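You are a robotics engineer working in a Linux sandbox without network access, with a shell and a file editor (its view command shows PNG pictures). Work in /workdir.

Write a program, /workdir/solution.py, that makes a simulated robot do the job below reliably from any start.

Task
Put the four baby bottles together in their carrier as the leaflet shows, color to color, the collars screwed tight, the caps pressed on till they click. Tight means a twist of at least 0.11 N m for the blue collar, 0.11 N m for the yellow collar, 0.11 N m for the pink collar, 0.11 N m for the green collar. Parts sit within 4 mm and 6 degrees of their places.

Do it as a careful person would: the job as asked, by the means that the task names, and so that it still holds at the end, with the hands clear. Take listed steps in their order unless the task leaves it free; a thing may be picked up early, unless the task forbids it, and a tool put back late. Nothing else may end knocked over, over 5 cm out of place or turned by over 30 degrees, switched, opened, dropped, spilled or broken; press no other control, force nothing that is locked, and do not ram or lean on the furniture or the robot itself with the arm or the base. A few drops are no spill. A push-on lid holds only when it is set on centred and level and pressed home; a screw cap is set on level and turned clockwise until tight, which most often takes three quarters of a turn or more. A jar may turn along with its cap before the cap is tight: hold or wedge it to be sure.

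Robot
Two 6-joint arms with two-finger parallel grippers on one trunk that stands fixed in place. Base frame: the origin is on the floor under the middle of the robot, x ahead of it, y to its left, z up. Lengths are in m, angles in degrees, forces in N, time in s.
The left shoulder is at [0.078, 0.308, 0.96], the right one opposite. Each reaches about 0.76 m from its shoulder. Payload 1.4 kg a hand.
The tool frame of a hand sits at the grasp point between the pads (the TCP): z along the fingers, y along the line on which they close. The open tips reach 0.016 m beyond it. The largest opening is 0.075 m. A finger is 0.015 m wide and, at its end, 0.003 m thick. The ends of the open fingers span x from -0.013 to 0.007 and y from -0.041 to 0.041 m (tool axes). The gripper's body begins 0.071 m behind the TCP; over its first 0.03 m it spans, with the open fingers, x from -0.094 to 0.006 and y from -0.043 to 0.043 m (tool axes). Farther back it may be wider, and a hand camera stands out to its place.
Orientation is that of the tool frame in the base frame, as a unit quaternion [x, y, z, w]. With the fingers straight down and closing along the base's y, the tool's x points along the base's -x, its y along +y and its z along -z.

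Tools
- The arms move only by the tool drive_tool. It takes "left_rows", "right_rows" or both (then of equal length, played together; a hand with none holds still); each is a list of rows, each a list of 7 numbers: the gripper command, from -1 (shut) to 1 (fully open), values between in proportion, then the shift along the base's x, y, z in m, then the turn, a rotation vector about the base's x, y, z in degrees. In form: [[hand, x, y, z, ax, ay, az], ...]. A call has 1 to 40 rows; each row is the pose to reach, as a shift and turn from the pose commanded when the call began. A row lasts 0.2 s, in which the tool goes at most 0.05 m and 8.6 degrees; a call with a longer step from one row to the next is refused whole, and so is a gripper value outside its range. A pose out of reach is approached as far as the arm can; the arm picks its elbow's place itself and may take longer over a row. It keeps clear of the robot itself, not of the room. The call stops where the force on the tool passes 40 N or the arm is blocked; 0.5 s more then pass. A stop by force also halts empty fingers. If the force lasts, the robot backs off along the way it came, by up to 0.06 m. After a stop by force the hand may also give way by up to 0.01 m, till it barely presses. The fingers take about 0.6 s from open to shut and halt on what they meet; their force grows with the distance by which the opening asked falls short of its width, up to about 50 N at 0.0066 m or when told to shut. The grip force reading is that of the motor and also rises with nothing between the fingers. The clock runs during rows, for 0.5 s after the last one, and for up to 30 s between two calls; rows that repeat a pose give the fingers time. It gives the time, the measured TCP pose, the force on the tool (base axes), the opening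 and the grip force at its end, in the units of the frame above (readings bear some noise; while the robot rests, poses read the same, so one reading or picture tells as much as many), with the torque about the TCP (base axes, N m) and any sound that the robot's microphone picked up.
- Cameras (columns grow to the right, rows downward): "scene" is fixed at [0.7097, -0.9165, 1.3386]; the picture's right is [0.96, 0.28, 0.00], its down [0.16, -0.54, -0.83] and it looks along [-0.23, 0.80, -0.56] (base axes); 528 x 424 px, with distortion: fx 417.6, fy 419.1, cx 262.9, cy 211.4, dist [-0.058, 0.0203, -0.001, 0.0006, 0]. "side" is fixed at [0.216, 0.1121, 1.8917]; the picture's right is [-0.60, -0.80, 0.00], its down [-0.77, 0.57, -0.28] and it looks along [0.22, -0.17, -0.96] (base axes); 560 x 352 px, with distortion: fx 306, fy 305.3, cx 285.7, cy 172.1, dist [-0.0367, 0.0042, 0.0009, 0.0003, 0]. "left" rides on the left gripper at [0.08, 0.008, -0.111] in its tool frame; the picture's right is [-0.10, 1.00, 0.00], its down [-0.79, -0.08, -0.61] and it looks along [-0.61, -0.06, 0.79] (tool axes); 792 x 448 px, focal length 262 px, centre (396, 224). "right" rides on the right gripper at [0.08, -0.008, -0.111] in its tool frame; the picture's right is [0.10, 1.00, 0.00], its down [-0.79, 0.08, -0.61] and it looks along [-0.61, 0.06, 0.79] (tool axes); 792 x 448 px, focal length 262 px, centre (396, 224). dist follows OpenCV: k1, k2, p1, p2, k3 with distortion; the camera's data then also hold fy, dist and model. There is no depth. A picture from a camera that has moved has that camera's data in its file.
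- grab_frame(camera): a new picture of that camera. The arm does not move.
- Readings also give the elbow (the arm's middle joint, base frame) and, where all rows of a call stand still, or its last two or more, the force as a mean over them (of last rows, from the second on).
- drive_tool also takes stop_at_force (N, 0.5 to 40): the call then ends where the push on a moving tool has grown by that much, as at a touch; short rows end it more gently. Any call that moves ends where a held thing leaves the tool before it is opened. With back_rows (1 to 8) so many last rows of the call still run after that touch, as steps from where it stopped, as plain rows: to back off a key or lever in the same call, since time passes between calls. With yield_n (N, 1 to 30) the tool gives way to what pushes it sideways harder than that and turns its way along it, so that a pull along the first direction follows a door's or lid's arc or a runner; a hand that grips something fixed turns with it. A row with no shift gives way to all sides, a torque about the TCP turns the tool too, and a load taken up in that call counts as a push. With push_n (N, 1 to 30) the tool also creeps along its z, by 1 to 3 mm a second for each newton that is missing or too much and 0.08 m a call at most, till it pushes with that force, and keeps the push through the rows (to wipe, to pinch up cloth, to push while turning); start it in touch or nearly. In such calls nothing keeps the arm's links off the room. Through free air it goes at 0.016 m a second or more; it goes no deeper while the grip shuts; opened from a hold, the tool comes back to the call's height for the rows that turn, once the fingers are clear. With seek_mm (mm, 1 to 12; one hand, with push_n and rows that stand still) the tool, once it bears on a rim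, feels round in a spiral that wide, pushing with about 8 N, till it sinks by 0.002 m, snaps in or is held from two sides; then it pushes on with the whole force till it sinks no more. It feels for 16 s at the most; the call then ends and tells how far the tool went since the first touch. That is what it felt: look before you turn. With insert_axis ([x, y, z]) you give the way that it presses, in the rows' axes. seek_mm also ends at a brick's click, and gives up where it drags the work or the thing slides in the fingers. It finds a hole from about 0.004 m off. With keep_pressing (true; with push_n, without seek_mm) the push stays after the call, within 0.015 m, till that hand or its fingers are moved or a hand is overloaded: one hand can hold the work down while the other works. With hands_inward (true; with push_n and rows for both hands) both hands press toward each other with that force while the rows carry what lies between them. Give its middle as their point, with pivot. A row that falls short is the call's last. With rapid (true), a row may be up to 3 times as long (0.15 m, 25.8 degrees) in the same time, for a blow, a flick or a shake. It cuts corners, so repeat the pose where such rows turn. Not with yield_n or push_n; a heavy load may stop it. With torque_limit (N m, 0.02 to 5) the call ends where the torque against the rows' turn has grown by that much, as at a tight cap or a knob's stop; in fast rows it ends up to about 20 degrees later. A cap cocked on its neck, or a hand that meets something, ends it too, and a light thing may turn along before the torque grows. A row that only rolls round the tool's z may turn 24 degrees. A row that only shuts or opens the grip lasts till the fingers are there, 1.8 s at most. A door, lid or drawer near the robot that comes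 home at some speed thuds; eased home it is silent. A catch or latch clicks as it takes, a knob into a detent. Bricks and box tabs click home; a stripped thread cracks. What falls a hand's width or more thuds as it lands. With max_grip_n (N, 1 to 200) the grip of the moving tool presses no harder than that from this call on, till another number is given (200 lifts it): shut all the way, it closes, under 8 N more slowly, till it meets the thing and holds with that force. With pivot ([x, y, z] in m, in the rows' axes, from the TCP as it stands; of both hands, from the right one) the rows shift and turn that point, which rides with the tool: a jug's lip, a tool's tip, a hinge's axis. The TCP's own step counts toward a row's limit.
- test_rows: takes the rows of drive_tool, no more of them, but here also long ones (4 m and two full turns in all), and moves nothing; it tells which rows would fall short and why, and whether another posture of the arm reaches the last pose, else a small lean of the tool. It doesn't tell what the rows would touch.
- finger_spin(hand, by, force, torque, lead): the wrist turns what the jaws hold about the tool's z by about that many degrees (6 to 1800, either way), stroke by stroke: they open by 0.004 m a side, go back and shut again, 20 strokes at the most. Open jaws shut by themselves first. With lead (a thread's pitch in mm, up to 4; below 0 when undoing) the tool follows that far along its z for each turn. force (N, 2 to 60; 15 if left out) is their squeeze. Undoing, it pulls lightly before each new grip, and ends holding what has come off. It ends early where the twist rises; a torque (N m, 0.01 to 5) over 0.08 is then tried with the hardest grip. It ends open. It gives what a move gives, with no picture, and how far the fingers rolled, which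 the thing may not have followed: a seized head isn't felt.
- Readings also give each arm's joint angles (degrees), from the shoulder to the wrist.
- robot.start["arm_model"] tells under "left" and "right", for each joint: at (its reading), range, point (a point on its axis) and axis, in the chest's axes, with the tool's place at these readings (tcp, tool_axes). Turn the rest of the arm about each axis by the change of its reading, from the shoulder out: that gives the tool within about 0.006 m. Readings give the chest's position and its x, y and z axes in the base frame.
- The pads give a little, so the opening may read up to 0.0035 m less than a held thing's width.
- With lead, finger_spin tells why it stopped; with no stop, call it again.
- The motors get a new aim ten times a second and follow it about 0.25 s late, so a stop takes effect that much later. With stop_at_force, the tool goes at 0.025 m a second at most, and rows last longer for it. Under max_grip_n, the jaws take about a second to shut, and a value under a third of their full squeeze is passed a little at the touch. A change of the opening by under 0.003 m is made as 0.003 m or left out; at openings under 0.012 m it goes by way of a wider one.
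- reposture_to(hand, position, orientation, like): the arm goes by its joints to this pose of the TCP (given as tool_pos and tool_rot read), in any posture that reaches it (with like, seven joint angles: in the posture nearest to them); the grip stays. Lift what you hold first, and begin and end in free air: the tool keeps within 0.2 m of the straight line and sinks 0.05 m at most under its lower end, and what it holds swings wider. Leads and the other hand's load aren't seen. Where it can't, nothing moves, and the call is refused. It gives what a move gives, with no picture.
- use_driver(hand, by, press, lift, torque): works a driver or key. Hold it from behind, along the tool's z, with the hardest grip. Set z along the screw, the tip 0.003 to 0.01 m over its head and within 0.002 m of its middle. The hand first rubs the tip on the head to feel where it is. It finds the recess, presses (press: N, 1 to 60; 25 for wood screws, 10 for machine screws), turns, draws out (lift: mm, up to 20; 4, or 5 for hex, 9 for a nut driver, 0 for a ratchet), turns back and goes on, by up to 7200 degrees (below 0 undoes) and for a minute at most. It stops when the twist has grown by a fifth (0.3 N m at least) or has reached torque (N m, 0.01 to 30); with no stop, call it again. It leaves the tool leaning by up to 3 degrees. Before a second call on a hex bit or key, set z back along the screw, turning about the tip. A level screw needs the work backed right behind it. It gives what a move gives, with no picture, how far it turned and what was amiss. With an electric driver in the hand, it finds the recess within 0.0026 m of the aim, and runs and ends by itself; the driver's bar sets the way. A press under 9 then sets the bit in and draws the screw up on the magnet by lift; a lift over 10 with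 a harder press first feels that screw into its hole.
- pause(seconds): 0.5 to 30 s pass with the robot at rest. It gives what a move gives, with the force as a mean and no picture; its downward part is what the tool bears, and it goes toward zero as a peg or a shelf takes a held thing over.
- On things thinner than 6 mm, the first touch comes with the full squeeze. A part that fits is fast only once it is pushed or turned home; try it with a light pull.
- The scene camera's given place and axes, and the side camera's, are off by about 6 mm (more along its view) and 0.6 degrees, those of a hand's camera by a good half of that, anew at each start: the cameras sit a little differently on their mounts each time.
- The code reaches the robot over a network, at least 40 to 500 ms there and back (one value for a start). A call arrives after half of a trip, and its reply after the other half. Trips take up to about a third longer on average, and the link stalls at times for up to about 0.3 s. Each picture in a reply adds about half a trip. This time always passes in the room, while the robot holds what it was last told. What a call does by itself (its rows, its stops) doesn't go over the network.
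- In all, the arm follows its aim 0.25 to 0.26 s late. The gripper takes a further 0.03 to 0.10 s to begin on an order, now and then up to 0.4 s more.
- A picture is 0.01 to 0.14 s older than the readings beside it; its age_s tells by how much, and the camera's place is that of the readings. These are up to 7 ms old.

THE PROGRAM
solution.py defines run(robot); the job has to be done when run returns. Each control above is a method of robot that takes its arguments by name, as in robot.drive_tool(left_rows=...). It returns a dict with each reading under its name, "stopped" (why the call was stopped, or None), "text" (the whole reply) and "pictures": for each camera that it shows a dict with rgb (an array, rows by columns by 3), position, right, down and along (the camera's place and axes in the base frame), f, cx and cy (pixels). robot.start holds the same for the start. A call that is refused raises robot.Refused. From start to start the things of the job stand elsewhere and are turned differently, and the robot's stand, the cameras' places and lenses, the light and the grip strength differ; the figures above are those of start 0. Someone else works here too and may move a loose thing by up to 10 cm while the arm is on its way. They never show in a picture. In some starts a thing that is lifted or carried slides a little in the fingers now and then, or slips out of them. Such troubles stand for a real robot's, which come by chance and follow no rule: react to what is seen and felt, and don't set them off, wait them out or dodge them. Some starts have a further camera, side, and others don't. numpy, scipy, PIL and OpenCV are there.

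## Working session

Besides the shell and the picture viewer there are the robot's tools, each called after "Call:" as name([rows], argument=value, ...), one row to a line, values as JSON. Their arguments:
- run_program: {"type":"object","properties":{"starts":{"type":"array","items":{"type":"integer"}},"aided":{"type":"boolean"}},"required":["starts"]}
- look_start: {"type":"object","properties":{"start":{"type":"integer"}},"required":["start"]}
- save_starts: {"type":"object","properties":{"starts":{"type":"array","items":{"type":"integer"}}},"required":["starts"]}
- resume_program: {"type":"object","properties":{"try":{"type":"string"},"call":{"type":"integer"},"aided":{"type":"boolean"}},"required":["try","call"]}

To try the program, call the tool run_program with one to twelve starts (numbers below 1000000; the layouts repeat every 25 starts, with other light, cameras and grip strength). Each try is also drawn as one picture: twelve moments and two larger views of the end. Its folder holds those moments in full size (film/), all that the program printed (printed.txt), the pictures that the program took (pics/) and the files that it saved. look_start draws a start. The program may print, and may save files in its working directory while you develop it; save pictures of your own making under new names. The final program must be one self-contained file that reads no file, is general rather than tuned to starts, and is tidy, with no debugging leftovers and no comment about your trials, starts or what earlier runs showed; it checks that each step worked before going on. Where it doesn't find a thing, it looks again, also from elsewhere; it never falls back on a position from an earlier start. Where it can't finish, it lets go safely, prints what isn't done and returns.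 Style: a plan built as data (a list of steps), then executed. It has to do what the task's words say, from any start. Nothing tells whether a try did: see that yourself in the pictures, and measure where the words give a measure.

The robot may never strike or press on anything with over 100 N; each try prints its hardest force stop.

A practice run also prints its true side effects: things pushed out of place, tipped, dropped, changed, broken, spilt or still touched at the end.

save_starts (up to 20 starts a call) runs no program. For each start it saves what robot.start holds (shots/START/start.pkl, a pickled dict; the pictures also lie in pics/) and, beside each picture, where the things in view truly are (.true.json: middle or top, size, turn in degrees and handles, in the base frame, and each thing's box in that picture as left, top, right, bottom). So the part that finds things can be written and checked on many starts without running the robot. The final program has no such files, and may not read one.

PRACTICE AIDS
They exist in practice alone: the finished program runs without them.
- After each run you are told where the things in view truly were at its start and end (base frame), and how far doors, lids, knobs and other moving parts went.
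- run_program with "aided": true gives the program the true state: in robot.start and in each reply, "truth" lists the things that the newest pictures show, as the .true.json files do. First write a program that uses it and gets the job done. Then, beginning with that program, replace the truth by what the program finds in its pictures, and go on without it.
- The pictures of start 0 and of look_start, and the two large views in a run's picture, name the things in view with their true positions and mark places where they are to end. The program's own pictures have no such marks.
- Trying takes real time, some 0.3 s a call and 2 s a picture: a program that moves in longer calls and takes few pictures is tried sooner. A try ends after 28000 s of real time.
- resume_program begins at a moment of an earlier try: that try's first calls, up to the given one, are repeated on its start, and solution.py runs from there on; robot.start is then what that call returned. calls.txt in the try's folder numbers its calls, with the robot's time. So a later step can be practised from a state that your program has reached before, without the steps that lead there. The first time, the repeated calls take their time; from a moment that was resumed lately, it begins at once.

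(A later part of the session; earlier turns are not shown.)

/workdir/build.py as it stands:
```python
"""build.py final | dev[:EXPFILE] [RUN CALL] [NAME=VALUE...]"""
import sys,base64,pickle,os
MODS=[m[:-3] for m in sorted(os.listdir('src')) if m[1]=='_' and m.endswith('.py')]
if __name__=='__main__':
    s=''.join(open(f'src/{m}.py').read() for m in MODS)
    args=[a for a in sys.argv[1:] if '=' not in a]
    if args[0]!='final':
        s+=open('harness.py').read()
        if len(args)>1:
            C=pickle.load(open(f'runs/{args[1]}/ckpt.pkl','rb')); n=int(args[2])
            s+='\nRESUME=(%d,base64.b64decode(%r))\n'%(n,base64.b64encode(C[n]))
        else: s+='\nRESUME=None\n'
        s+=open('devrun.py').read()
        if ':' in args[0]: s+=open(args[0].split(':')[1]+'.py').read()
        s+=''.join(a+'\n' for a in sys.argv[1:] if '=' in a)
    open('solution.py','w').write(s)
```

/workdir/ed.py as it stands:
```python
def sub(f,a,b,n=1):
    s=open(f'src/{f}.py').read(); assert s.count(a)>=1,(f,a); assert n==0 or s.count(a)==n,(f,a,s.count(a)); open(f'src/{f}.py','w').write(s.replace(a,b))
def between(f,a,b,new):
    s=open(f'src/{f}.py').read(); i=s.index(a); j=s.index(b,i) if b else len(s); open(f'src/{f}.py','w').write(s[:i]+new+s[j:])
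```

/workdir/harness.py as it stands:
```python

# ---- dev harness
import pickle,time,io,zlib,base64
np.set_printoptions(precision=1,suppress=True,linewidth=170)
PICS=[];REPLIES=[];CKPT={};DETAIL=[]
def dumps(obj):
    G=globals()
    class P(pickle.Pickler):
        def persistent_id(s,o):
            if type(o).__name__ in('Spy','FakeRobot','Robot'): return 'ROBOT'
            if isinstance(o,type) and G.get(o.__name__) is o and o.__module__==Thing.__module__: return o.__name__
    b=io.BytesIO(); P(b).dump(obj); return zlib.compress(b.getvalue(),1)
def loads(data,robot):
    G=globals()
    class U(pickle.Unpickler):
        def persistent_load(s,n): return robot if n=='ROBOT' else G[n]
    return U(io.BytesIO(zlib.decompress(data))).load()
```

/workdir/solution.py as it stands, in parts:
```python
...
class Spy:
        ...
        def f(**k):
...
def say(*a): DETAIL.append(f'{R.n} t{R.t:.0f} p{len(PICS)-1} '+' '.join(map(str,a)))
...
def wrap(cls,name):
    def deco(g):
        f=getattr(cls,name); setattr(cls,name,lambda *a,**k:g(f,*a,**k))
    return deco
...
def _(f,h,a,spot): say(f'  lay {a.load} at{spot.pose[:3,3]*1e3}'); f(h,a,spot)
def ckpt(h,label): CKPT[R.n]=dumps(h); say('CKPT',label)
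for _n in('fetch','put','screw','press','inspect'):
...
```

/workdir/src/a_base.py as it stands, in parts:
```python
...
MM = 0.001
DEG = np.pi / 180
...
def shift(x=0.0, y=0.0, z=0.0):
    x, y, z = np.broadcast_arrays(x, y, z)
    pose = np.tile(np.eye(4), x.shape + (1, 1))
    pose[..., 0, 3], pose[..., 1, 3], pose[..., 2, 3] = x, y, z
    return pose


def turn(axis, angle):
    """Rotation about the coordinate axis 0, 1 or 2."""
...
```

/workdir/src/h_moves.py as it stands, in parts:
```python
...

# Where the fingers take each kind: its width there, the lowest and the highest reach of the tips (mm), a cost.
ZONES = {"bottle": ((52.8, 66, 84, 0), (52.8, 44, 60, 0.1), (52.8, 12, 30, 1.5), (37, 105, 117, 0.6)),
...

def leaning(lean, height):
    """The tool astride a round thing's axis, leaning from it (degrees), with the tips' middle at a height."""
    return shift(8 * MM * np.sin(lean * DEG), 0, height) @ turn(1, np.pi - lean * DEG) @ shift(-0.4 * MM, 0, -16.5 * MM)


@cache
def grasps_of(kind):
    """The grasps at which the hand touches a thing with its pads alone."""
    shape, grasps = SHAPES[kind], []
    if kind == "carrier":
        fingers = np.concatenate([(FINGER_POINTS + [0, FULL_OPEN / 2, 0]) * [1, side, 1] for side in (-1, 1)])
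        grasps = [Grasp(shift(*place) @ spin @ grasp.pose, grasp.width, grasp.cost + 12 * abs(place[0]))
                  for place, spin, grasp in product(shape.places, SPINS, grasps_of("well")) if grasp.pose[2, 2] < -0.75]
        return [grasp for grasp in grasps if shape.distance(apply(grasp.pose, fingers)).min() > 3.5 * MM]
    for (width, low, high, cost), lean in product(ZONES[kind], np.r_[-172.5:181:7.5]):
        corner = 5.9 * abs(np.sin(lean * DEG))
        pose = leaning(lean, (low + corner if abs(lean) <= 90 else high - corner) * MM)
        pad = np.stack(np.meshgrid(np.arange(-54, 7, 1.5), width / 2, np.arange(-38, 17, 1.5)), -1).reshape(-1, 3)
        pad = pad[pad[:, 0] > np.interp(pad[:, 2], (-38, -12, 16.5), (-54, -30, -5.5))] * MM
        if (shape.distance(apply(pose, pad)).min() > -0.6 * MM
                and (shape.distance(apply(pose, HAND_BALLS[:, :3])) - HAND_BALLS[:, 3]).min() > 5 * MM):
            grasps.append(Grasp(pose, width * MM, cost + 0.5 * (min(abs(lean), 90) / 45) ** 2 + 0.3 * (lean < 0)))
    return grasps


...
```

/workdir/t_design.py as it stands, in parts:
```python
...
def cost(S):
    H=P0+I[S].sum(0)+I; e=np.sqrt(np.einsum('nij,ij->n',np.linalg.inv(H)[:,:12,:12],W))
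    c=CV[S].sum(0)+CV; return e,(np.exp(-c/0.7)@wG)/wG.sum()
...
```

View /tmp/a.png

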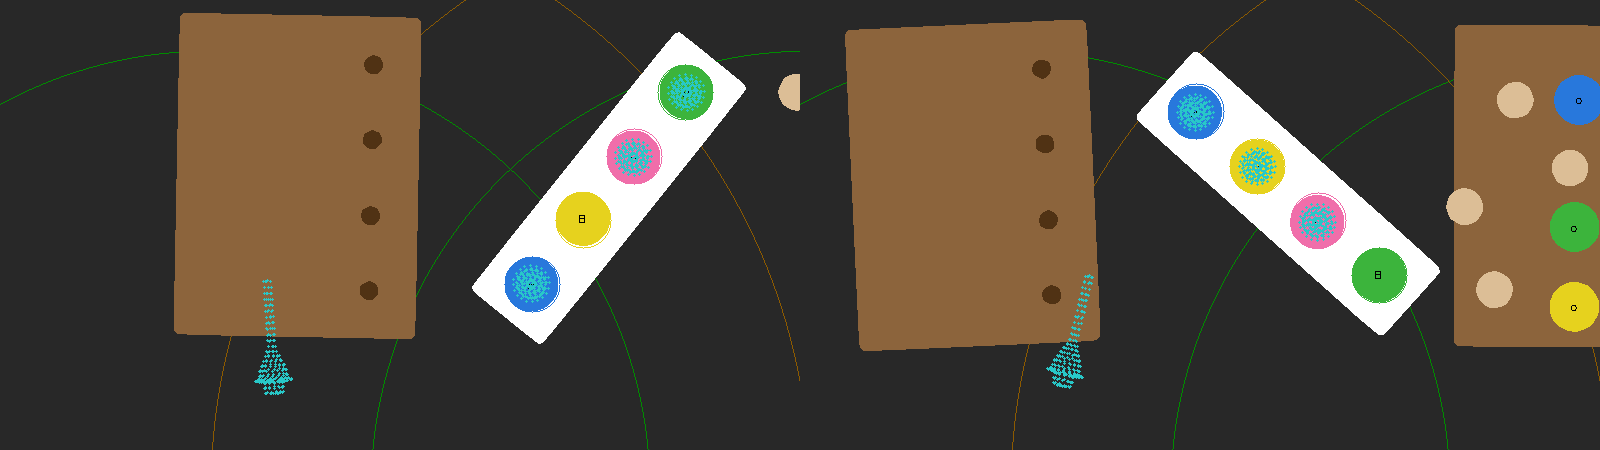

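```bash
cd /workdir && export OMP_NUM_THREADS=1 && cat > e2.py <<'E'
from ed import *
between('h_moves','# Where the fingers take each kind','SPINS = ','''# Where the fingers take each kind: its width there, the lowest and the highest reach of the tips, how far they
# pass its axis when they come from the side (mm), and a cost.
ZONES = {"bottle": ((52.8, 66, 84, 8, 0), (52.8, 44, 60, 8, 0.1), (52.8, 12, 30, 8, 1.5), (37, 105, 117, 8, 0.6)),
         "tube": ((19.6, 104.3, 113, 8, 0), (36.2, 94, 106, 8, 0.8),
                  (7.6, 45, 62, 8, 2.5), (7.6, 47, 64, 4, 3.2), (7.6, 20, 36, 3, 5)),
         "nipple": ((27.8, 4.5, 17, 8, 0), (10.8, 30, 41, 8, 1.5)),
         "collar": ((48.5, 2.5, 16, 8, 0),),
         "cap": ((45.5, 16, 40, 8, 0),),
         "well": ((63.4, 5, 26, 8, 0),)}
''')
between('h_moves','def leaning(','@cache\ndef grasps_of','''def leaning(lean, height, depth=8 * MM):
    """The tool astride a round thing's axis, leaning from it (degrees), with the tips' middle at a height."""
    tips = shift(depth * np.sin(lean * DEG), 0, height) @ turn(1, np.pi - lean * DEG)
    return tips @ shift(-0.4 * MM, 0, -16.5 * MM)


''')
sub('h_moves','for (width, low, high, cost), lean in','for (width, low, high, depth, cost), lean in')
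sub('h_moves','else high - corner) * MM)','else high - corner) * MM, depth * MM)')
E
python e2.py; (python dry.py 7 4 3 6 > tmp/d1.txt 2>&1 &) ; timeout 570 python dry.py 16 21 20 11 > tmp/d2.txt 2>&1; sleep 5; cat tmp/d1.txt tmp/d2.txt | cut -c1-420
```

```text
L5 cpu19 t1214 calls445 looks131:  [ carL0.5 ->0.35,0.13 t0] botL0.0 botL0.0 botL4.4/75° botL0.0 tubL1.4/-52° tubL0.6/45° [ tubL6.0/-105°/w8 ->0.49,0.08 t82] tubL0.7/45° [ tubL6.5/-90°/w8 ->0.49,0.08 t82] tubL0.7/45° nipL0.1 nipL0.0 nipR0.1/23° nipR0.1/23° colR0.7/45° SL246/0 colL0.8/-22° SL240/0 colR0.2/23° SL240/0 colR0.1 SL240/0 capL0.5/45° capR0.3/38° capR0.9/-30° capR0.2 !!All four bottles are put together.!!
L2 cpu24 t1233 calls450 looks131:  [ carL0.5 ->0.36,0.03 t0] botL0.0 botL0.0 botL0.0 botL0.0 tubL0.1 tubL1.1/-38° [ tubL4.8/-82°/w8 ->0.28,0.10 t82] tubL1.1/-38° [ tubL5.9/-90°/w8 ->0.28,0.10 t82] tubL1.4/-38° nipL0.1/23° nipR0.1 nipR0.0 nipR0.0 colR0.4/38° SL234/0 colR0.5 SL240/0 colR0.0 SL240/0 colR0.1/23° SR246/0 capR0.4/38° capR0.1/23° capR0.8/-22° capR0.1 !!All four bottles are put together.!!
L1 cpu17 t1203 calls442 looks131:  [ carL0.5 ->0.31,-0.03 t0] botL0.2/23° [ botL2.1/135° ->0.47,0.05 t90] botR0.9/-38° botL2.0/68° botL0.0 tubL0.8/52° tubR0.9/-38° tubR1.1/-30° [ tubL5.5/-75°/w8 ->0.34,0.24 t82] tubL0.4/38° nipR0.0 nipR0.0 nipR0.5/45° nipR1.0/-30° colR0.0 SR240/0 colR0.0 SR240/0 colR0.1 SL240/0 colR0.1 SL246/0 capR0.0 capR0.1 capR0.0 capR0.1 !!All four bottles are put together.!!
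L14 cpu15 t1169 calls435 looks127:  [ carR0.5 ->0.36,-0.10 t0] botL0.0 botL0.0 botL0.2/23° botR0.4/38° tubL0.1 tubL2.3/90° tubR2.9/-60° [ tubL5.6/-105°/w8 ->0.40,0.30 t82] tubR1.0/-38° nipR0.0 nipR0.0 nipR0.0 nipR0.3 colR0.0 SL234/8 colR4.4/-38° SR240/0 colR0.0 SR240/0 colR0.1 SR240/0 capR0.0 capR0.1/23° capR0.0 capR0.0 !!All four bottles are put together.!!
L20 cpu20 t1211 calls447 looks131:  [ carL0.5 ->0.36,0.02 t0] botL0.0 [ botL2.1/120° ->0.27,0.19 t90] botL1.2/68° botL0.0 botL0.0 tubL0.1 tubL1.1/60° tubL1.3/60° !!put green tube: no grasp brings tube to !! !!put green tube: no grasp brings tube to !! [ tubL10.0/-105°/w8 ->0.33,0.42 t82] tubL1.9/75° nipL0.2/23° nipR0.1 nipR0.0 nipR0.0 colR0.4/38° SL240/0 colR0.4 SL240/0 colR0.0 SL240/0 colR0.0 SR246/0 capR0.4/38° cap
L19 cpu15 t1160 calls432 looks127:  [ carR0.5 ->0.39,-0.09 t0] botL0.0 botL0.4/38° botL0.1/23° botL1.2/52° tubL0.6/45° tubL1.1/38° tubL1.9/-45° !!put green tube: no grasp brings tube to !! !!put green tube: no grasp brings tube to !! [ tubL7.3/-60° ->0.49,0.28 t82] tubR0.7/-30° nipR0.1/23° nipR0.0 nipR0.1 nipR1.2/45° colR0.1/23° SL234/0 colR0.0 SR234/0 colR0.3/30° SR240/0 colR0.0 SR240/0 capR0.1/23° capR0.5/45° capR0
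L9 cpu19 t1219 calls445 looks131:  [ carL0.6 ->0.34,0.09 t0] botL0.0 botL0.1 botL4.2/68° botL0.0 tubL0.0 tubL1.6/-60° [ tubL3.5/-90°/w36 ->0.49,0.07 t82] tubL0.7/45° [ tubL4.7/113°/w8 ->0.49,0.18 t82] tubR1.0/-38° nipL0.1 nipR0.1/23° nipR0.0 nipR0.0 colL0.4/38° SL246/0 colR0.2/23° SL246/0 colR0.1 SL240/0 colR0.0 SR234/0 capR0.5/38° capR0.1/23° capR0.1 capR0.1 !!All four bottles are put together.!!
```

```bash
cd /workdir && export OMP_NUM_THREADS=1 && python - <<'E'
s=open('harness.py').read()
s=s.replace("def ckpt(h,label)","""@wrap(Hands,'stroke')
def _(f,h,*a): o=f(h,*a); say(f'  stroke {o[0].name} {len(o[1])*6} lean{np.arccos(-o[1][0][2,2])/DEG:.0f}'); return o
def ckpt(h,label)""")
open('harness.py','w').write(s)
E
python build.py dev MAX_SURVEYS=6 && python -c "import ast;ast.parse(open('solution.py').read())"
```

```text
(no output)
```

Call:
run_program(starts=[122,123,124,125,128,135,144,137,139,131,126,130], aided=true)

```text
start 122: the program ran to its end; ended at 1738 s after 972 calls; force stops 0; side effects: none; picture: runs/029_start122/film.png
truly, at the start (base frame, m): bottle carrier middle [0.467, -0.083, 0.758], turned 151.0 degrees; blue baby bottle middle [0.347, 0.376, 0.808], turned 78.0 degrees; vent tube middle [0.635, 0.168, 0.757], turned -84.0 degrees; bottle nipple middle [0.368, -0.308, 0.77], turned 90.0 degrees; yellow baby bottle middle [0.57, 0.266, 0.808], turned -96.0 degrees; vent tube middle [0.35, 0.261, 0.761], turned -57.0 degrees; bottle nipple middle [0.425, -0.283, 0.77], turned 90.0 degrees; pink baby bottle middle [0.479, 0.48, 0.767], turned 174.0 degrees; vent tube middle [0.471, 0.166, 0.756], turned 174.0 degrees; bottle nipple middle [0.527, -0.516, 0.761], turned -86.0 degrees; green baby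 bottle middle [0.449, 0.293, 0.808], turned 118.0 degrees; vent tube middle [0.578, 0.191, 0.806], turned 89.0 degrees; bottle nipple middle [0.637, -0.268, 0.766], turned 86.0 degrees; blue collar middle [0.505, -0.365, 0.758], turned 90.0 degrees; blue bottle cap middle [0.47, -0.446, 0.774], turned 112.0 degrees; yellow collar middle [0.345, -0.365, 0.758], turned 90.0 degrees
truly, at the end (base frame, m): bottle carrier middle [0.314, -0.034, 0.758], turned 91.0 degrees; blue baby bottle middle [0.315, -0.157, 0.809], turned -128.0 degrees; vent tube middle [0.312, 0.091, 0.825], turned -9.0 degrees; bottle nipple middle [0.314, 0.008, 0.891], turned -51.0 degrees; yellow baby bottle middle [0.315, -0.074, 0.809], turned 69.0 degrees; vent tube middle [0.314, 0.009, 0.825], turned -177.0 degrees; bottle nipple middle [0.315, -0.074, 0.891], turned -10.0 degrees; pink baby bottle middle [0.314, 0.008, 0.809], turned -62.0 degrees; vent tube middle [0.315, -0.073, 0.825], turned 128.0 degrees; bottle nipple middle [0.312, 0.09, 0.891], turned -159.0 degrees; green baby bottle middle [0.313, 0.09, 0.809], turned -103.0 degrees; vent tube middle [0.315, -0.157, 0.825], turned -97.0 degrees; bottle nipple middle [0.315, -0.157, 0.891], turned -109.0 degrees; blue collar middle [0.315, -0.157, 0.867], turned 7.0 degrees; blue bottle cap middle [0.315, -0.157, 0.895], turned 165.0 degrees; yellow collar middle [0.315, -0.074, 0.867], turned 3.0 degrees
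194 p62 Could not put the pink tube: the fingers did not get hold of the teal tube.
312 p105 Could not put the blue nipple: the fingers did not get hold of the beige nipple.
434 p149 Could not put the blue nipple: the fingers did not get hold of the beige nipple.
494 p177 Could not put the blue nipple: no grasp brings the nipple to its seat.
494 p177 Could not put the blue nipple: no grasp brings the nipple to its seat.
494 p177 Could not put the blue nipple: no grasp brings the nipple to its seat.
501 p178 Could not put the blue nipple: the fingers did not get hold of the beige nipple.
972 p272 All four bottles are put together.
calls 972 t1738 cpu 124

start 123: the program ran to its end; ended at 1748 s after 964 calls; force stops 0; side effects: none; picture: runs/029_start123/film.png
truly, at the start (base frame, m): bottle carrier middle [0.381, -0.016, 0.758], turned -139.0 degrees; blue baby bottle middle [0.22, 0.389, 0.808], turned -23.0 degrees; vent tube middle [0.539, 0.779, 0.752], turned -44.0 degrees; bottle nipple middle [0.293, -0.256, 0.77], turned -43.0 degrees; yellow baby bottle middle [0.598, 0.253, 0.766], turned 90.0 degrees; vent tube middle [0.314, 0.201, 0.806], turned 88.0 degrees; bottle nipple middle [0.351, -0.291, 0.77], turned -15.0 degrees; pink baby bottle middle [0.423, 0.492, 0.767], turned -13.0 degrees; vent tube middle [0.396, 0.238, 0.761], turned 97.0 degrees; bottle nipple middle [0.495, -0.513, 0.761], turned -99.0 degrees; green baby bottle middle [0.324, 0.377, 0.776], turned -102.0 degrees; vent tube middle [0.495, 0.177, 0.757], turned -73.0 degrees; bottle nipple middle [0.515, -0.222, 0.765], turned -83.0 degrees; blue collar middle [0.405, -0.358, 0.758], turned 88.0 degrees; blue bottle cap middle [0.323, -0.473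, 0.774], turned -4.0 degrees; yellow collar middle [0.199, -0.348, 0.757], turned 63.0 degrees
truly, at the end (base frame, m): bottle carrier middle [0.331, -0.036, 0.758], turned -115.0 degrees; blue baby bottle middle [0.383, 0.075, 0.809], turned 136.0 degrees; vent tube middle [0.278, -0.148, 0.825], turned 149.0 degrees; bottle nipple middle [0.384, 0.076, 0.891], turned 160.0 degrees; yellow baby bottle middle [0.349, 0.001, 0.809], turned -15.0 degrees; vent tube middle [0.384, 0.076, 0.825], turned -78.0 degrees; bottle nipple middle [0.349, 0.0, 0.891], turned -65.0 degrees; pink baby bottle middle [0.313, -0.072, 0.809], turned -1.0 degrees; vent tube middle [0.349, 0.0, 0.825], turned -70.0 degrees; bottle nipple middle [0.314, -0.072, 0.891], turned -154.0 degrees; green baby bottle middle [0.278, -0.147, 0.809], turned -136.0 degrees; vent tube middle [0.313, -0.072, 0.825], turned -72.0 degrees; bottle nipple middle [0.425, -0.44, 0.76], turned -160.0 degrees; blue collar middle [0.383, 0.075, 0.867], turned -7.0 degrees; blue bottle cap middle [0.383, 0.075, 0.895], turned 94.0 degrees; yellow collar middle [0.349, 0.001, 0.867], turned 74.0 degrees
330 p97 Could not put the green nipple: the fingers did not get hold of the beige nipple.
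397 p126 Could not put the green nipple: the fingers did not get hold of the beige nipple.
464 p155 Could not put the green nipple: the fingers did not get hold of the beige nipple.
531 p184 Could not put the green nipple: the fingers did not get hold of the beige nipple.
591 p212 Could not put the green nipple: no grasp brings the nipple to its seat.
591 p212 Could not put the green nipple: no grasp brings the nipple to its seat.
591 p212 Could not put the green nipple: no grasp brings the nipple to its seat.
591 p212 Could not put the green nipple: no grasp brings the nipple to its seat.
598 p213 Could not put the green nipple: the fingers did not get hold of the beige nipple.
964 p289 Not done: put the green nipple; put the green collar; screw the green collar; put the green cap; press the green cap.
calls 964 t1748 cpu 169

start 124: the program ran to its end; ended at 1225 s after 623 calls; force stops 0; side effects: bottle nipple3 on the floor; picture: runs/029_start124/film.png
truly, at the start (base frame, m): bottle carrier middle [0.463, -0.065, 0.758], turned -162.0 degrees; blue baby bottle middle [0.417, 0.416, 0.767], turned 174.0 degrees; vent tube middle [0.31, 0.066, 0.752], turned 88.0 degrees; bottle nipple middle [0.34, -0.333, 0.77], turned 91.0 degrees; yellow baby bottle middle [0.604, 0.104, 0.808], turned 37.0 degrees; vent tube middle [0.302, 0.257, 0.757], turned 75.0 degrees; bottle nipple middle [0.42, -0.332, 0.77], turned 91.0 degrees; pink baby bottle middle [0.509, 0.405, 0.767], turned 176.0 degrees; vent tube middle [0.417, 0.262, 0.761], turned 94.0 degrees; bottle nipple middle [0.5, -0.303, 0.77], turned 143.0 degrees; green baby bottle middle [0.422, 0.177, 0.808], turned 165.0 degrees; vent tube middle [0.507, 0.226, 0.761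], turned -14.0 degrees; bottle nipple middle [0.604, -0.197, 0.761], turned 170.0 degrees; blue collar middle [0.63, -0.471, 0.756], turned 99.0 degrees; blue bottle cap middle [0.422, -0.496, 0.774], turned 91.0 degrees; yellow collar middle [0.313, -0.409, 0.758], turned -49.0 degrees
truly, at the end (base frame, m): bottle carrier middle [0.388, -0.116, 0.758], turned 120.0 degrees; blue baby bottle middle [0.449, -0.223, 0.809], turned 110.0 degrees; vent tube middle [0.326, -0.011, 0.825], turned -174.0 degrees; bottle nipple middle [0.327, -0.011, 0.891], turned 141.0 degrees; yellow baby bottle middle [0.408, -0.153, 0.809], turned -2.0 degrees; vent tube middle [0.409, -0.154, 0.825], turned 39.0 degrees; bottle nipple middle [0.409, -0.155, 0.891], turned 116.0 degrees; pink baby bottle middle [0.368, -0.081, 0.809], turned 98.0 degrees; vent tube middle [0.45, -0.224, 0.825], turned 72.0 degrees; bottle nipple middle [0.45, -0.224, 0.891], turned 155.0 degrees; green baby bottle middle [0.327, -0.011, 0.809], turned 127.0 degrees; vent tube middle [0.368, -0.081, 0.825], turned 110.0 degrees; bottle nipple middle [-0.97, -0.985, 0.011], turned 15.0 degrees; blue collar middle [0.63, -0.471, 0.756], turned 99.0 degrees; blue bottle cap middle [0.422, -0.496, 0.774], turned 91.0 degrees; yellow collar middle [0.313, -0.409, 0.758], turned -49.0 degrees
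247 p78 Could not put the blue nipple: the beige nipple is not where it was.
330 p112 Could not put the pink nipple: the fingers did not get hold of the beige nipple.
445 p155 Could not put the pink nipple: something fell.
446 p155 Could not recover: something fell.
507 p183 Could not put the pink nipple: the nipple or the carrier is not to be seen.
565 p211 Could not put the pink nipple: the nipple or the carrier is not to be seen.
623 p239 Could not put the pink nipple: the nipple or the carrier is not to be seen.
calls 623 t1225 cpu 135

start 125: the program ran to its end; ended at 1502 s after 806 calls; force stops 0; side effects: none; picture: runs/029_start125/film.png
truly, at the start (base frame, m): bottle carrier middle [0.528, 0.027, 0.758], turned 11.0 degrees; blue baby bottle middle [0.401, 0.335, 0.808], turned -90.0 degrees; vent tube middle [0.465, 0.266, 0.761], turned 4.0 degrees; bottle nipple middle [0.377, -0.288, 0.77], turned 158.0 degrees; yellow baby bottle middle [0.758, 0.158, 0.767], turned 90.0 degrees; vent tube middle [0.582, 0.162, 0.757], turned 162.0 degrees; bottle nipple middle [0.452, -0.312, 0.77], turned -179.0 degrees; pink baby bottle middle [0.52, 0.466, 0.767], turned 179.0 degrees; vent tube middle [0.424, 0.177, 0.759], turned -161.0 degrees; bottle nipple middle [0.53, -0.257, 0.77], turned 77.0 degrees; green baby bottle middle [0.537, 0.277, 0.808], turned -91.0 degrees; vent tube middle [0.357, 0.256, 0.756], turned -156.0 degrees; bottle nipple middle [0.644, -0.176, 0.761], turned 90.0 degrees; blue collar middle [0.557, -0.343, 0.758], turned -174.0 degrees; blue bottle cap middle [0.479, -0.451, 0.774], turned 92.0 degrees; yellow collar middle [0.396, -0.372, 0.758], turned 92.0 degrees
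truly, at the end (base frame, m): bottle carrier middle [0.365, -0.057, 0.758], turned 89.0 degrees; blue baby bottle middle [0.362, -0.181, 0.809], turned 77.0 degrees; vent tube middle [0.368, 0.064, 0.825], turned -55.0 degrees; yellow baby bottle middle [0.364, -0.098, 0.809], turned 37.0 degrees; vent tube middle [0.367, -0.015, 0.825], turned -71.0 degrees; bottle nipple middle [0.361, -0.18, 0.891], turned 118.0 degrees; pink baby bottle middle [0.367, -0.015, 0.809], turned -123.0 degrees; vent tube middle [0.363, -0.098, 0.825], turned -88.0 degrees; bottle nipple middle [0.367, -0.015, 0.891], turned -7.0 degrees; green baby bottle middle [0.369, 0.065, 0.809], turned -50.0 degrees; vent tube middle [0.362, -0.18, 0.825], turned -101.0 degrees; bottle nipple middle [0.368, 0.065, 0.891], turned -107.0 degrees; blue collar middle [0.362, -0.181, 0.867], turned 78.0 degrees; blue bottle cap middle [0.362, -0.181, 0.895], turned 132.0 degrees; yellow collar middle [0.364, -0.098, 0.867], turned -30.0 degrees; yellow bottle cap middle [0.364, -0.098, 0.895], turned 160.0 degrees
95 p36 Could not put the yellow bottle: no grasp brings the bottle to its seat.
130 p46 Could not put the yellow bottle: no grasp brings the bottle to its seat.
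257 p78 Could not put the green tube: the teal tube does not go onto its seat.
806 p190 All four bottles are put together.
calls 806 t1502 cpu 111

start 128: the program ran to its end; ended at 2278 s after 987 calls; force stops 0; side effects: none; picture: runs/029_start128/film.png
truly, at the start (base frame, m): bottle carrier middle [0.489, 0.083, 0.758], turned -25.0 degrees; blue baby bottle middle [0.428, 0.567, 0.766], turned -179.0 degrees; vent tube middle [0.335, 0.245, 0.752], turned 72.0 degrees; bottle nipple middle [0.435, -0.175, 0.77], turned -125.0 degrees; yellow baby bottle middle [0.735, 0.362, 0.766], turned 112.0 degrees; vent tube middle [0.368, 0.359, 0.756], turned 101.0 degrees; bottle nipple middle [0.504, -0.159, 0.77], turned -6.0 degrees; pink baby bottle middle [0.511, 0.43, 0.808], turned 176.0 degrees; vent tube middle [0.619, 0.222, 0.756], turned 133.0 degrees; bottle nipple middle [0.555, -0.183, 0.77], turned 90.0 degrees; green baby bottle middle [0.47, 0.331, 0.808], turned -129.0 degrees; vent tube middle [0.427, 0.23, 0.756], turned -127.0 degrees; bottle nipple middle [0.663, -0.155, 0.77], turned 18.0 degrees; blue collar middle [0.555, -0.265, 0.758], turned 90.0 degrees; blue bottle cap middle [0.467, -0.38, 0.774], turned -78.0 degrees; yellow collar middle [0.358, -0.263, 0.758], turned -51.0 degrees
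truly, at the end (base frame, m): bottle carrier middle [0.447, 0.052, 0.758], turned 53.0 degrees; blue baby bottle middle [0.373, -0.046, 0.809], turned -22.0 degrees; vent tube middle [0.421, 0.02, 0.825], turned -16.0 degrees; bottle nipple middle [0.374, -0.046, 0.891], turned 112.0 degrees; yellow baby bottle middle [0.421, 0.02, 0.809], turned 45.0 degrees; vent tube middle [0.374, -0.046, 0.825], turned -85.0 degrees; bottle nipple middle [0.472, 0.085, 0.891], turned -123.0 degrees; pink baby bottle middle [0.471, 0.084, 0.809], turned 12.0 degrees; vent tube middle [0.521, 0.151, 0.825], turned 131.0 degrees; bottle nipple middle [0.422, 0.02, 0.891], turned -20.0 degrees; green baby bottle middle [0.52, 0.15, 0.809], turned 98.0 degrees; vent tube middle [0.472, 0.085, 0.825], turned 62.0 degrees; bottle nipple middle [0.521, 0.151, 0.891], turned -71.0 degrees; blue collar middle [0.373, -0.046, 0.867], turned -7.0 degrees; blue bottle cap middle [0.373, -0.046, 0.897], turned -38.0 degrees; yellow collar middle [0.421, 0.02, 0.867], turned -157.0 degrees
104 p38 Could not put the yellow bottle: stopped in row 7 (left hand): the held thing left the tool; the commanded pose is now the measured one.
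203 p77 Could not put the yellow bottle: the bottle or the carrier is not to be seen.
370 p137 Could not put the green tube: no grasp brings the tube to its seat.
718 p193 Could not put the green collar: the green collar does not go onto its seat.
987 p260 All four bottles are put together.
calls 987 t2278 cpu 162

start 135: the program ran to its end; ended at 1863 s after 1015 calls; force stops 0; side effects: none; picture: runs/029_start135/film.png
truly, at the start (base frame, m): bottle carrier middle [0.484, 0.157, 0.758], turned -179.0 degrees; blue baby bottle middle [0.323, 0.494, 0.808], turned 61.0 degrees; vent tube middle [0.514, 0.399, 0.761], turned -141.0 degrees; bottle nipple middle [0.308, -0.155, 0.77], turned 64.0 degrees; yellow baby bottle middle [0.702, 0.408, 0.767], turned -86.0 degrees; vent tube middle [0.323, 0.306, 0.756], turned -112.0 degrees; bottle nipple middle [0.49, -0.367, 0.761], turned -73.0 degrees; pink baby bottle middle [0.475, 0.495, 0.808], turned 13.0 degrees; vent tube middle [0.385, 0.3, 0.757], turned 164.0 degrees; bottle nipple middle [0.391, -0.114, 0.77], turned 112.0 degrees; green baby bottle middle [0.426, 0.408, 0.808], turned -66.0 degrees; vent tube middle [0.606, 0.235, 0.752], turned 48.0 degrees; bottle nipple middle [0.676, -0.172, 0.761], turned 126.0 degrees; blue collar middle [0.505, -0.215, 0.758], turned 90.0 degrees; blue bottle cap middle [0.429, -0.274, 0.774], turned 145.0 degrees; yellow collar middle [0.345, -0.215, 0.758], turned 90.0 degrees
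truly, at the end (base frame, m): bottle carrier middle [0.388, 0.089, 0.758], turned -118.0 degrees; blue baby bottle middle [0.447, 0.198, 0.809], turned -173.0 degrees; vent tube middle [0.448, 0.198, 0.825], turned -123.0 degrees; bottle nipple middle [0.407, 0.125, 0.891], turned -144.0 degrees; yellow baby bottle middle [0.408, 0.124, 0.809], turned -134.0 degrees; vent tube middle [0.329, -0.018, 0.825], turned -127.0 degrees; bottle nipple middle [0.33, -0.018, 0.891], turned 168.0 degrees; pink baby bottle middle [0.37, 0.053, 0.809], turned 175.0 degrees; vent tube middle [0.407, 0.125, 0.825], turned -77.0 degrees; bottle nipple middle [0.369, 0.053, 0.891], turned 62.0 degrees; green baby bottle middle [0.329, -0.019, 0.809], turned 91.0 degrees; vent tube middle [0.369, 0.053, 0.825], turned -147.0 degrees; bottle nipple middle [0.448, 0.198, 0.891], turned -6.0 degrees; blue collar middle [0.447, 0.198, 0.867], turned 11.0 degrees; blue bottle cap middle [0.447, 0.198, 0.895], turned -157.0 degrees; yellow collar middle [0.408, 0.124, 0.867], turned -25.0 degrees
208 p67 Could not put the pink tube: the teal tube lies a little differently.
216 p69 Could not put the green tube: stopped in row 16 (left hand): the held thing left the tool; the commanded pose is now the measured one.
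342 p114 Could not put the blue nipple: the beige nipple does not show in the fingers as it should.
451 p153 Could not put the green nipple: the fingers did not get hold of the beige nipple.
537 p187 Could not put the green nipple: the fingers did not get hold of the beige nipple.
1015 p283 All four bottles are put together.
calls 1015 t1863 cpu 143

start 144: the program ran to its end; ended at 1649 s after 867 calls; force stops 0; side effects: none; picture: runs/029_start144/film.png
truly, at the start (base frame, m): bottle carrier middle [0.517, -0.098, 0.758], turned -95.0 degrees; blue baby bottle middle [0.381, 0.217, 0.808], turned -46.0 degrees; vent tube middle [0.383, 0.336, 0.756], turned -168.0 degrees; bottle nipple middle [0.352, -0.355, 0.77], turned 19.0 degrees; yellow baby bottle middle [0.642, 0.211, 0.808], turned 125.0 degrees; vent tube middle [0.476, 0.121, 0.761], turned -106.0 degrees; bottle nipple middle [0.421, -0.319, 0.77], turned 95.0 degrees; pink baby bottle middle [0.56, 0.297, 0.808], turned -80.0 degrees; vent tube middle [0.342, 0.09, 0.757], turned 158.0 degrees; bottle nipple middle [0.539, -0.329, 0.77], turned 91.0 degrees; green baby bottle middle [0.47, 0.424, 0.767], turned -179.0 degrees; vent tube middle [0.712, 0.093, 0.752], turned 25.0 degrees; bottle nipple middle [0.702, -0.352, 0.761], turned 89.0 degrees; blue collar middle [0.541, -0.411, 0.758], turned 91.0 degrees; blue bottle cap middle [0.463, -0.495, 0.774], turned 91.0 degrees; yellow collar middle [0.371, -0.43, 0.758], turned -17.0 degrees
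truly, at the end (base frame, m): bottle carrier middle [0.387, -0.108, 0.758], turned -95.0 degrees; blue baby bottle middle [0.396, 0.013, 0.809], turned 133.0 degrees; vent tube middle [0.396, 0.013, 0.825], turned -113.0 degrees; bottle nipple middle [0.397, 0.013, 0.891], turned -83.0 degrees; yellow baby bottle middle [0.391, -0.069, 0.809], turned -179.0 degrees; vent tube middle [0.382, -0.148, 0.825], turned 11.0 degrees; bottle nipple middle [0.39, -0.068, 0.891], turned -86.0 degrees; pink baby bottle middle [0.383, -0.148, 0.809], turned 80.0 degrees; vent tube middle [0.391, -0.068, 0.825], turned 154.0 degrees; bottle nipple middle [0.377, -0.231, 0.891], turned -33.0 degrees; green baby bottle middle [0.376, -0.231, 0.809], turned -21.0 degrees; vent tube middle [0.377, -0.231, 0.825], turned -107.0 degrees; bottle nipple middle [0.382, -0.148, 0.891], turned -3.0 degrees; blue collar middle [0.396, 0.013, 0.867], turned -5.0 degrees; blue bottle cap middle [0.396, 0.013, 0.895], turned 162.0 degrees; yellow collar middle [0.391, -0.069, 0.867], turned 150.0 degrees
216 p69 Could not put the green tube: no grasp brings the tube to its seat.
216 p69 Could not put the green tube: no grasp brings the tube to its seat.
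219 p70 Could not put the green tube: a straight move leaves the arm's reach.
299 p91 Could not put the pink nipple: the beige nipple is not where it was.
383 p125 Could not put the pink nipple: the fingers did not get hold of the beige nipple.
867 p221 All four bottles are put together.
calls 867 t1649 cpu 139

start 137: the program ran to its end; ended at 1886 s after 976 calls; force stops 0; side effects: none; picture: runs/029_start137/film.png
truly, at the start (base frame, m): bottle carrier middle [0.44, 0.1, 0.758], turned -90.0 degrees; blue baby bottle middle [0.349, 0.506, 0.808], turned -141.0 degrees; vent tube middle [0.489, 0.312, 0.756], turned -36.0 degrees; bottle nipple middle [0.319, -0.116, 0.77], turned -55.0 degrees; yellow baby bottle middle [0.665, 0.427, 0.767], turned 89.0 degrees; vent tube middle [0.392, 0.299, 0.757], turned -123.0 degrees; bottle nipple middle [0.385, -0.142, 0.77], turned 93.0 degrees; pink baby bottle middle [0.46, 0.497, 0.808], turned -80.0 degrees; vent tube middle [0.445, 0.423, 0.761], turned 47.0 degrees; bottle nipple middle [0.465, -0.139, 0.77], turned 93.0 degrees; green baby bottle middle [0.375, 0.415, 0.808], turned -65.0 degrees; vent tube middle [0.281, 0.437, 0.761], turned -19.0 degrees; bottle nipple middle [0.531, 0.023, 0.761], turned 164.0 degrees; blue collar middle [0.469, -0.22, 0.758], turned 93.0 degrees; blue bottle cap middle [0.415, -0.294, 0.774], turned -81.0 degrees; yellow collar middle [0.309, -0.227, 0.758], turned 93.0 degrees
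truly, at the end (base frame, m): bottle carrier middle [0.384, 0.078, 0.758], turned -80.0 degrees; blue baby bottle middle [0.364, 0.198, 0.809], turned -58.0 degrees; vent tube middle [0.404, -0.043, 0.825], turned -18.0 degrees; bottle nipple middle [0.364, 0.199, 0.891], turned 138.0 degrees; yellow baby bottle middle [0.379, 0.119, 0.809], turned 57.0 degrees; vent tube middle [0.39, 0.038, 0.825], turned -171.0 degrees; bottle nipple middle [0.404, -0.042, 0.891], turned 0.0 degrees; pink baby bottle middle [0.39, 0.038, 0.809], turned 76.0 degrees; vent tube middle [0.363, 0.198, 0.825], turned -151.0 degrees; bottle nipple middle [0.391, 0.038, 0.891], turned -6.0 degrees; green baby bottle middle [0.404, -0.043, 0.809], turned 119.0 degrees; vent tube middle [0.379, 0.12, 0.825], turned 0.0 degrees; bottle nipple middle [0.379, 0.119, 0.891], turned 39.0 degrees; blue collar middle [0.364, 0.198, 0.867], turned -31.0 degrees; blue bottle cap middle [0.364, 0.198, 0.895], turned -27.0 degrees; yellow collar middle [0.379, 0.119, 0.867], turned -49.0 degrees
69 p29 Could not fetch the carrier: stopped in row 6 (right hand): the held thing left the tool; the commanded pose is now the measured one.
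309 p104 Could not put the green tube: the teal tube does not go onto its seat.
814 p203 Could not press the yellow cap: the yellow cap does not sit right.
976 p258 All four bottles are put together.
calls 976 t1886 cpu 131

start 139: the program ran to its end; ended at 1082 s after 635 calls; force stops 0; side effects: none; picture: runs/029_start139/film.png
truly, at the start (base frame, m): bottle carrier middle [0.363, -0.094, 0.758], turned 3.0 degrees; blue baby bottle middle [0.22, 0.317, 0.808], turned 58.0 degrees; vent tube middle [0.303, 0.113, 0.756], turned -27.0 degrees; bottle nipple middle [0.245, -0.333, 0.77], turned 90.0 degrees; yellow baby bottle middle [0.431, 0.207, 0.808], turned -131.0 degrees; vent tube middle [0.354, 0.114, 0.756], turned 6.0 degrees; bottle nipple middle [0.31, -0.345, 0.77], turned -123.0 degrees; pink baby bottle middle [0.381, 0.317, 0.808], turned -12.0 degrees; vent tube middle [0.215, 0.24, 0.756], turned -85.0 degrees; bottle nipple middle [0.379, -0.32, 0.77], turned -61.0 degrees; green baby bottle middle [0.298, 0.238, 0.808], turned -102.0 degrees; vent tube middle [0.488, 0.136, 0.806], turned 89.0 degrees; bottle nipple middle [0.46, -0.279, 0.766], turned 75.0 degrees; blue collar middle [0.405, -0.415, 0.758], turned 90.0 degrees; blue bottle cap middle [0.325, -0.497, 0.774], turned 90.0 degrees; yellow collar middle [0.2, -0.416, 0.757], turned -45.0 degrees
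truly, at the end (base frame, m): bottle carrier middle [0.363, -0.099, 0.758], turned -42.0 degrees; blue baby bottle middle [0.273, -0.016, 0.809], turned 29.0 degrees; vent tube middle [0.395, -0.127, 0.825], turned 156.0 degrees; bottle nipple middle [0.395, -0.126, 0.891], turned 175.0 degrees; yellow baby bottle middle [0.333, -0.071, 0.809], turned -173.0 degrees; vent tube middle [0.333, -0.072, 0.825], turned -33.0 degrees; bottle nipple middle [0.273, -0.016, 0.891], turned -67.0 degrees; pink baby bottle middle [0.395, -0.126, 0.809], turned -73.0 degrees; vent tube middle [0.456, -0.181, 0.825], turned -175.0 degrees; bottle nipple middle [0.332, -0.073, 0.891], turned -17.0 degrees; green baby bottle middle [0.455, -0.181, 0.809], turned -114.0 degrees; vent tube middle [0.272, -0.015, 0.825], turned 57.0 degrees; bottle nipple middle [0.451, -0.28, 0.766], turned 65.0 degrees; blue collar middle [0.405, -0.415, 0.758], turned 90.0 degrees; blue bottle cap middle [0.325, -0.497, 0.774], turned 90.0 degrees; yellow collar middle [0.2, -0.416, 0.757], turned -45.0 degrees
62 p28 Could not fetch the carrier: the white carrier is not where it was.
366 p122 Could not put the green nipple: the fingers did not get hold of the beige nipple.
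432 p151 Could not put the green nipple: the fingers did not get hold of the beige nipple.
498 p180 Could not put the green nipple: the fingers did not get hold of the beige nipple.
564 p209 Could not put the green nipple: the fingers did not get hold of the beige nipple.
626 p238 Could not put the green nipple: a straight move leaves the arm's reach.
633 p239 Could not put the green nipple: the fingers did not get hold of the beige nipple.
calls 635 t1082 cpu 112

start 131: the program ran to its end; ended at 2016 s after 1020 calls; force stops 0; side effects: none; picture: runs/029_start131/film.png
truly, at the start (base frame, m): bottle carrier middle [0.508, -0.037, 0.758], turned -152.0 degrees; blue baby bottle middle [0.366, 0.464, 0.767], turned -1.0 degrees; vent tube middle [0.329, 0.236, 0.753], turned 98.0 degrees; bottle nipple middle [0.622, -0.503, 0.765], turned 165.0 degrees; yellow baby bottle middle [0.634, 0.23, 0.808], turned 97.0 degrees; vent tube middle [0.475, 0.141, 0.756], turned 142.0 degrees; bottle nipple middle [0.344, -0.25, 0.766], turned -167.0 degrees; pink baby bottle middle [0.487, 0.366, 0.808], turned 148.0 degrees; vent tube middle [0.553, 0.178, 0.759], turned 153.0 degrees; bottle nipple middle [0.539, -0.306, 0.77], turned 64.0 degrees; green baby bottle middle [0.505, 0.266, 0.808], turned 99.0 degrees; vent tube middle [0.45, 0.253, 0.761], turned -161.0 degrees; bottle nipple middle [0.68, -0.246, 0.766], turned 70.0 degrees; blue collar middle [0.555, -0.365, 0.758], turned 90.0 degrees; blue bottle cap middle [0.465, -0.481, 0.774], turned -5.0 degrees; yellow collar middle [0.37, -0.353, 0.758], turned -153.0 degrees
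truly, at the end (base frame, m): bottle carrier middle [0.387, -0.059, 0.758], turned -79.0 degrees; blue baby bottle middle [0.364, 0.064, 0.809], turned 113.0 degrees; vent tube middle [0.379, -0.017, 0.825], turned -64.0 degrees; bottle nipple middle [0.379, -0.017, 0.891], turned 130.0 degrees; yellow baby bottle middle [0.38, -0.018, 0.809], turned -85.0 degrees; vent tube middle [0.408, -0.179, 0.825], turned 157.0 degrees; bottle nipple middle [0.364, 0.064, 0.891], turned 119.0 degrees; pink baby bottle middle [0.393, -0.099, 0.809], turned -33.0 degrees; vent tube middle [0.393, -0.098, 0.825], turned -61.0 degrees; bottle nipple middle [0.408, -0.179, 0.891], turned -32.0 degrees; green baby bottle middle [0.408, -0.18, 0.809], turned -75.0 degrees; vent tube middle [0.364, 0.064, 0.825], turned -73.0 degrees; bottle nipple middle [0.393, -0.098, 0.891], turned -1.0 degrees; blue collar middle [0.364, 0.064, 0.867], turned -7.0 degrees; blue bottle cap middle [0.364, 0.064, 0.895], turned 71.0 degrees; yellow collar middle [0.38, -0.018, 0.867], turned 135.0 degrees
243 p77 Could not put the blue nipple: the beige nipple is not where it was.
307 p106 Could not put the yellow nipple: the fingers did not get hold of the beige nipple.
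372 p135 Could not put the pink nipple: the fingers did not get hold of the beige nipple.
491 p179 Could not put the pink nipple: the fingers did not get hold of the beige nipple.
557 p208 Could not put the pink nipple: the fingers did not get hold of the beige nipple.
772 p256 Could not put the pink collar: the pink collar lies a little differently.
1020 p302 All four bottles are put together.
calls 1020 t2016 cpu 124

start 126: the program ran to its end; ended at 1151 s after 658 calls; force stops 0; side effects: none; picture: runs/029_start126/film.png
truly, at the start (base frame, m): bottle carrier middle [0.425, -0.024, 0.758], turned 171.0 degrees; blue baby bottle middle [0.284, 0.306, 0.808], turned 179.0 degrees; vent tube middle [0.216, 0.175, 0.752], turned 173.0 degrees; bottle nipple middle [0.245, -0.257, 0.766], turned -176.0 degrees; yellow baby bottle middle [0.661, 0.253, 0.767], turned -89.0 degrees; vent tube middle [0.419, 0.163, 0.756], turned 7.0 degrees; bottle nipple middle [0.361, -0.257, 0.77], turned -63.0 degrees; pink baby bottle middle [0.486, 0.478, 0.767], turned 176.0 degrees; vent tube middle [0.387, 0.388, 0.757], turned 15.0 degrees; bottle nipple middle [0.305, -0.275, 0.77], turned -175.0 degrees; green baby bottle middle [0.375, 0.265, 0.808], turned -65.0 degrees; vent tube middle [0.504, 0.207, 0.761], turned 9.0 degrees; bottle nipple middle [0.591, -0.267, 0.767], turned 116.0 degrees; blue collar middle [0.467, -0.276, 0.758], turned -102.0 degrees; blue bottle cap middle [0.339, -0.511, 0.765], turned 89.0 degrees; yellow collar middle [0.269, -0.399, 0.758], turned -97.0 degrees
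truly, at the end (base frame, m): bottle carrier middle [0.309, -0.031, 0.758], turned 88.0 degrees; blue baby bottle middle [0.303, -0.154, 0.809], turned 73.0 degrees; vent tube middle [0.314, 0.09, 0.825], turned -86.0 degrees; bottle nipple middle [0.428, -0.095, 0.751], turned 91.0 degrees; yellow baby bottle middle [0.308, -0.072, 0.809], turned 148.0 degrees; vent tube middle [0.307, -0.072, 0.825], turned 47.0 degrees; bottle nipple middle [0.303, -0.153, 0.891], turned -44.0 degrees; pink baby bottle middle [0.311, 0.01, 0.809], turned 110.0 degrees; vent tube middle [0.304, -0.154, 0.825], turned 42.0 degrees; bottle nipple middle [0.307, -0.073, 0.891], turned -140.0 degrees; green baby bottle middle [0.315, 0.091, 0.809], turned -149.0 degrees; vent tube middle [0.311, 0.01, 0.825], turned -143.0 degrees; bottle nipple middle [0.312, 0.011, 0.891], turned 168.0 degrees; blue collar middle [0.467, -0.276, 0.758], turned -102.0 degrees; blue bottle cap middle [0.339, -0.511, 0.765], turned 89.0 degrees; yellow collar middle [0.269, -0.399, 0.758], turned -97.0 degrees
315 p97 Could not put the green nipple: the beige nipple lies a little differently.
321 p98 Could not put the green nipple: the fingers did not get hold of the beige nipple.
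386 p127 Could not put the green nipple: the fingers did not get hold of the beige nipple.
451 p156 Could not put the green nipple: the fingers did not get hold of the beige nipple.
521 p187 Could not put the green nipple: the beige nipple does not show in the fingers as it should.
591 p216 Could not put the green nipple: the fingers did not get hold of the beige nipple.
656 p245 Could not put the green nipple: the fingers did not get hold of the beige nipple.
calls 658 t1151 cpu 107

start 130: the program ran to its end; ended at 1904 s after 970 calls; force stops 0; side effects: none; picture: runs/029_start130/film.png
truly, at the start (base frame, m): bottle carrier middle [0.365, 0.158, 0.758], turned -21.0 degrees; blue baby bottle middle [0.281, 0.562, 0.808], turned 175.0 degrees; vent tube middle [0.27, 0.41, 0.761], turned -98.0 degrees; bottle nipple middle [0.236, -0.082, 0.77], turned 40.0 degrees; yellow baby bottle middle [0.467, 0.458, 0.808], turned -92.0 degrees; vent tube middle [0.372, 0.387, 0.761], turned -159.0 degrees; bottle nipple middle [0.32, -0.086, 0.77], turned -28.0 degrees; pink baby bottle middle [0.37, 0.67, 0.766], turned 5.0 degrees; vent tube middle [0.222, 0.473, 0.756], turned -82.0 degrees; bottle nipple middle [0.395, -0.112, 0.77], turned 8.0 degrees; green baby bottle middle [0.393, 0.481, 0.808], turned -164.0 degrees; vent tube middle [0.321, 0.489, 0.761], turned -34.0 degrees; bottle nipple middle [0.522, -0.076, 0.77], turned 144.0 degrees; blue collar middle [0.494, -0.244, 0.758], turned -74.0 degrees; blue bottle cap middle [0.308, -0.286, 0.774], turned 179.0 degrees; yellow collar middle [0.233, -0.195, 0.758], turned 104.0 degrees
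truly, at the end (base frame, m): bottle carrier middle [0.346, 0.134, 0.758], turned -82.0 degrees; blue baby bottle middle [0.329, 0.256, 0.809], turned -23.0 degrees; vent tube middle [0.361, 0.012, 0.825], turned -81.0 degrees; bottle nipple middle [0.329, 0.256, 0.891], turned -37.0 degrees; yellow baby bottle middle [0.34, 0.176, 0.809], turned 70.0 degrees; vent tube middle [0.34, 0.175, 0.825], turned -75.0 degrees; bottle nipple middle [0.339, 0.176, 0.891], turned -143.0 degrees; pink baby bottle middle [0.351, 0.093, 0.809], turned 126.0 degrees; vent tube middle [0.35, 0.092, 0.825], turned -105.0 degrees; bottle nipple middle [0.351, 0.092, 0.891], turned -127.0 degrees; green baby bottle middle [0.361, 0.012, 0.809], turned 6.0 degrees; vent tube middle [0.329, 0.256, 0.825], turned -127.0 degrees; bottle nipple middle [0.361, 0.011, 0.891], turned 53.0 degrees; blue collar middle [0.329, 0.256, 0.867], turned -127.0 degrees; blue bottle cap middle [0.329, 0.256, 0.895], turned -158.0 degrees; yellow collar middle [0.34, 0.176, 0.867], turned -51.0 degrees
540 p125 Could not put the green collar: the green collar cannot be set down as it is held.
613 p155 Could not put the green collar: the green collar cannot be set down as it is held.
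838 p211 Could not put the pink cap: the pink cap does not go onto its seat.
970 p258 All four bottles are put together.
calls 970 t1904 cpu 134
```

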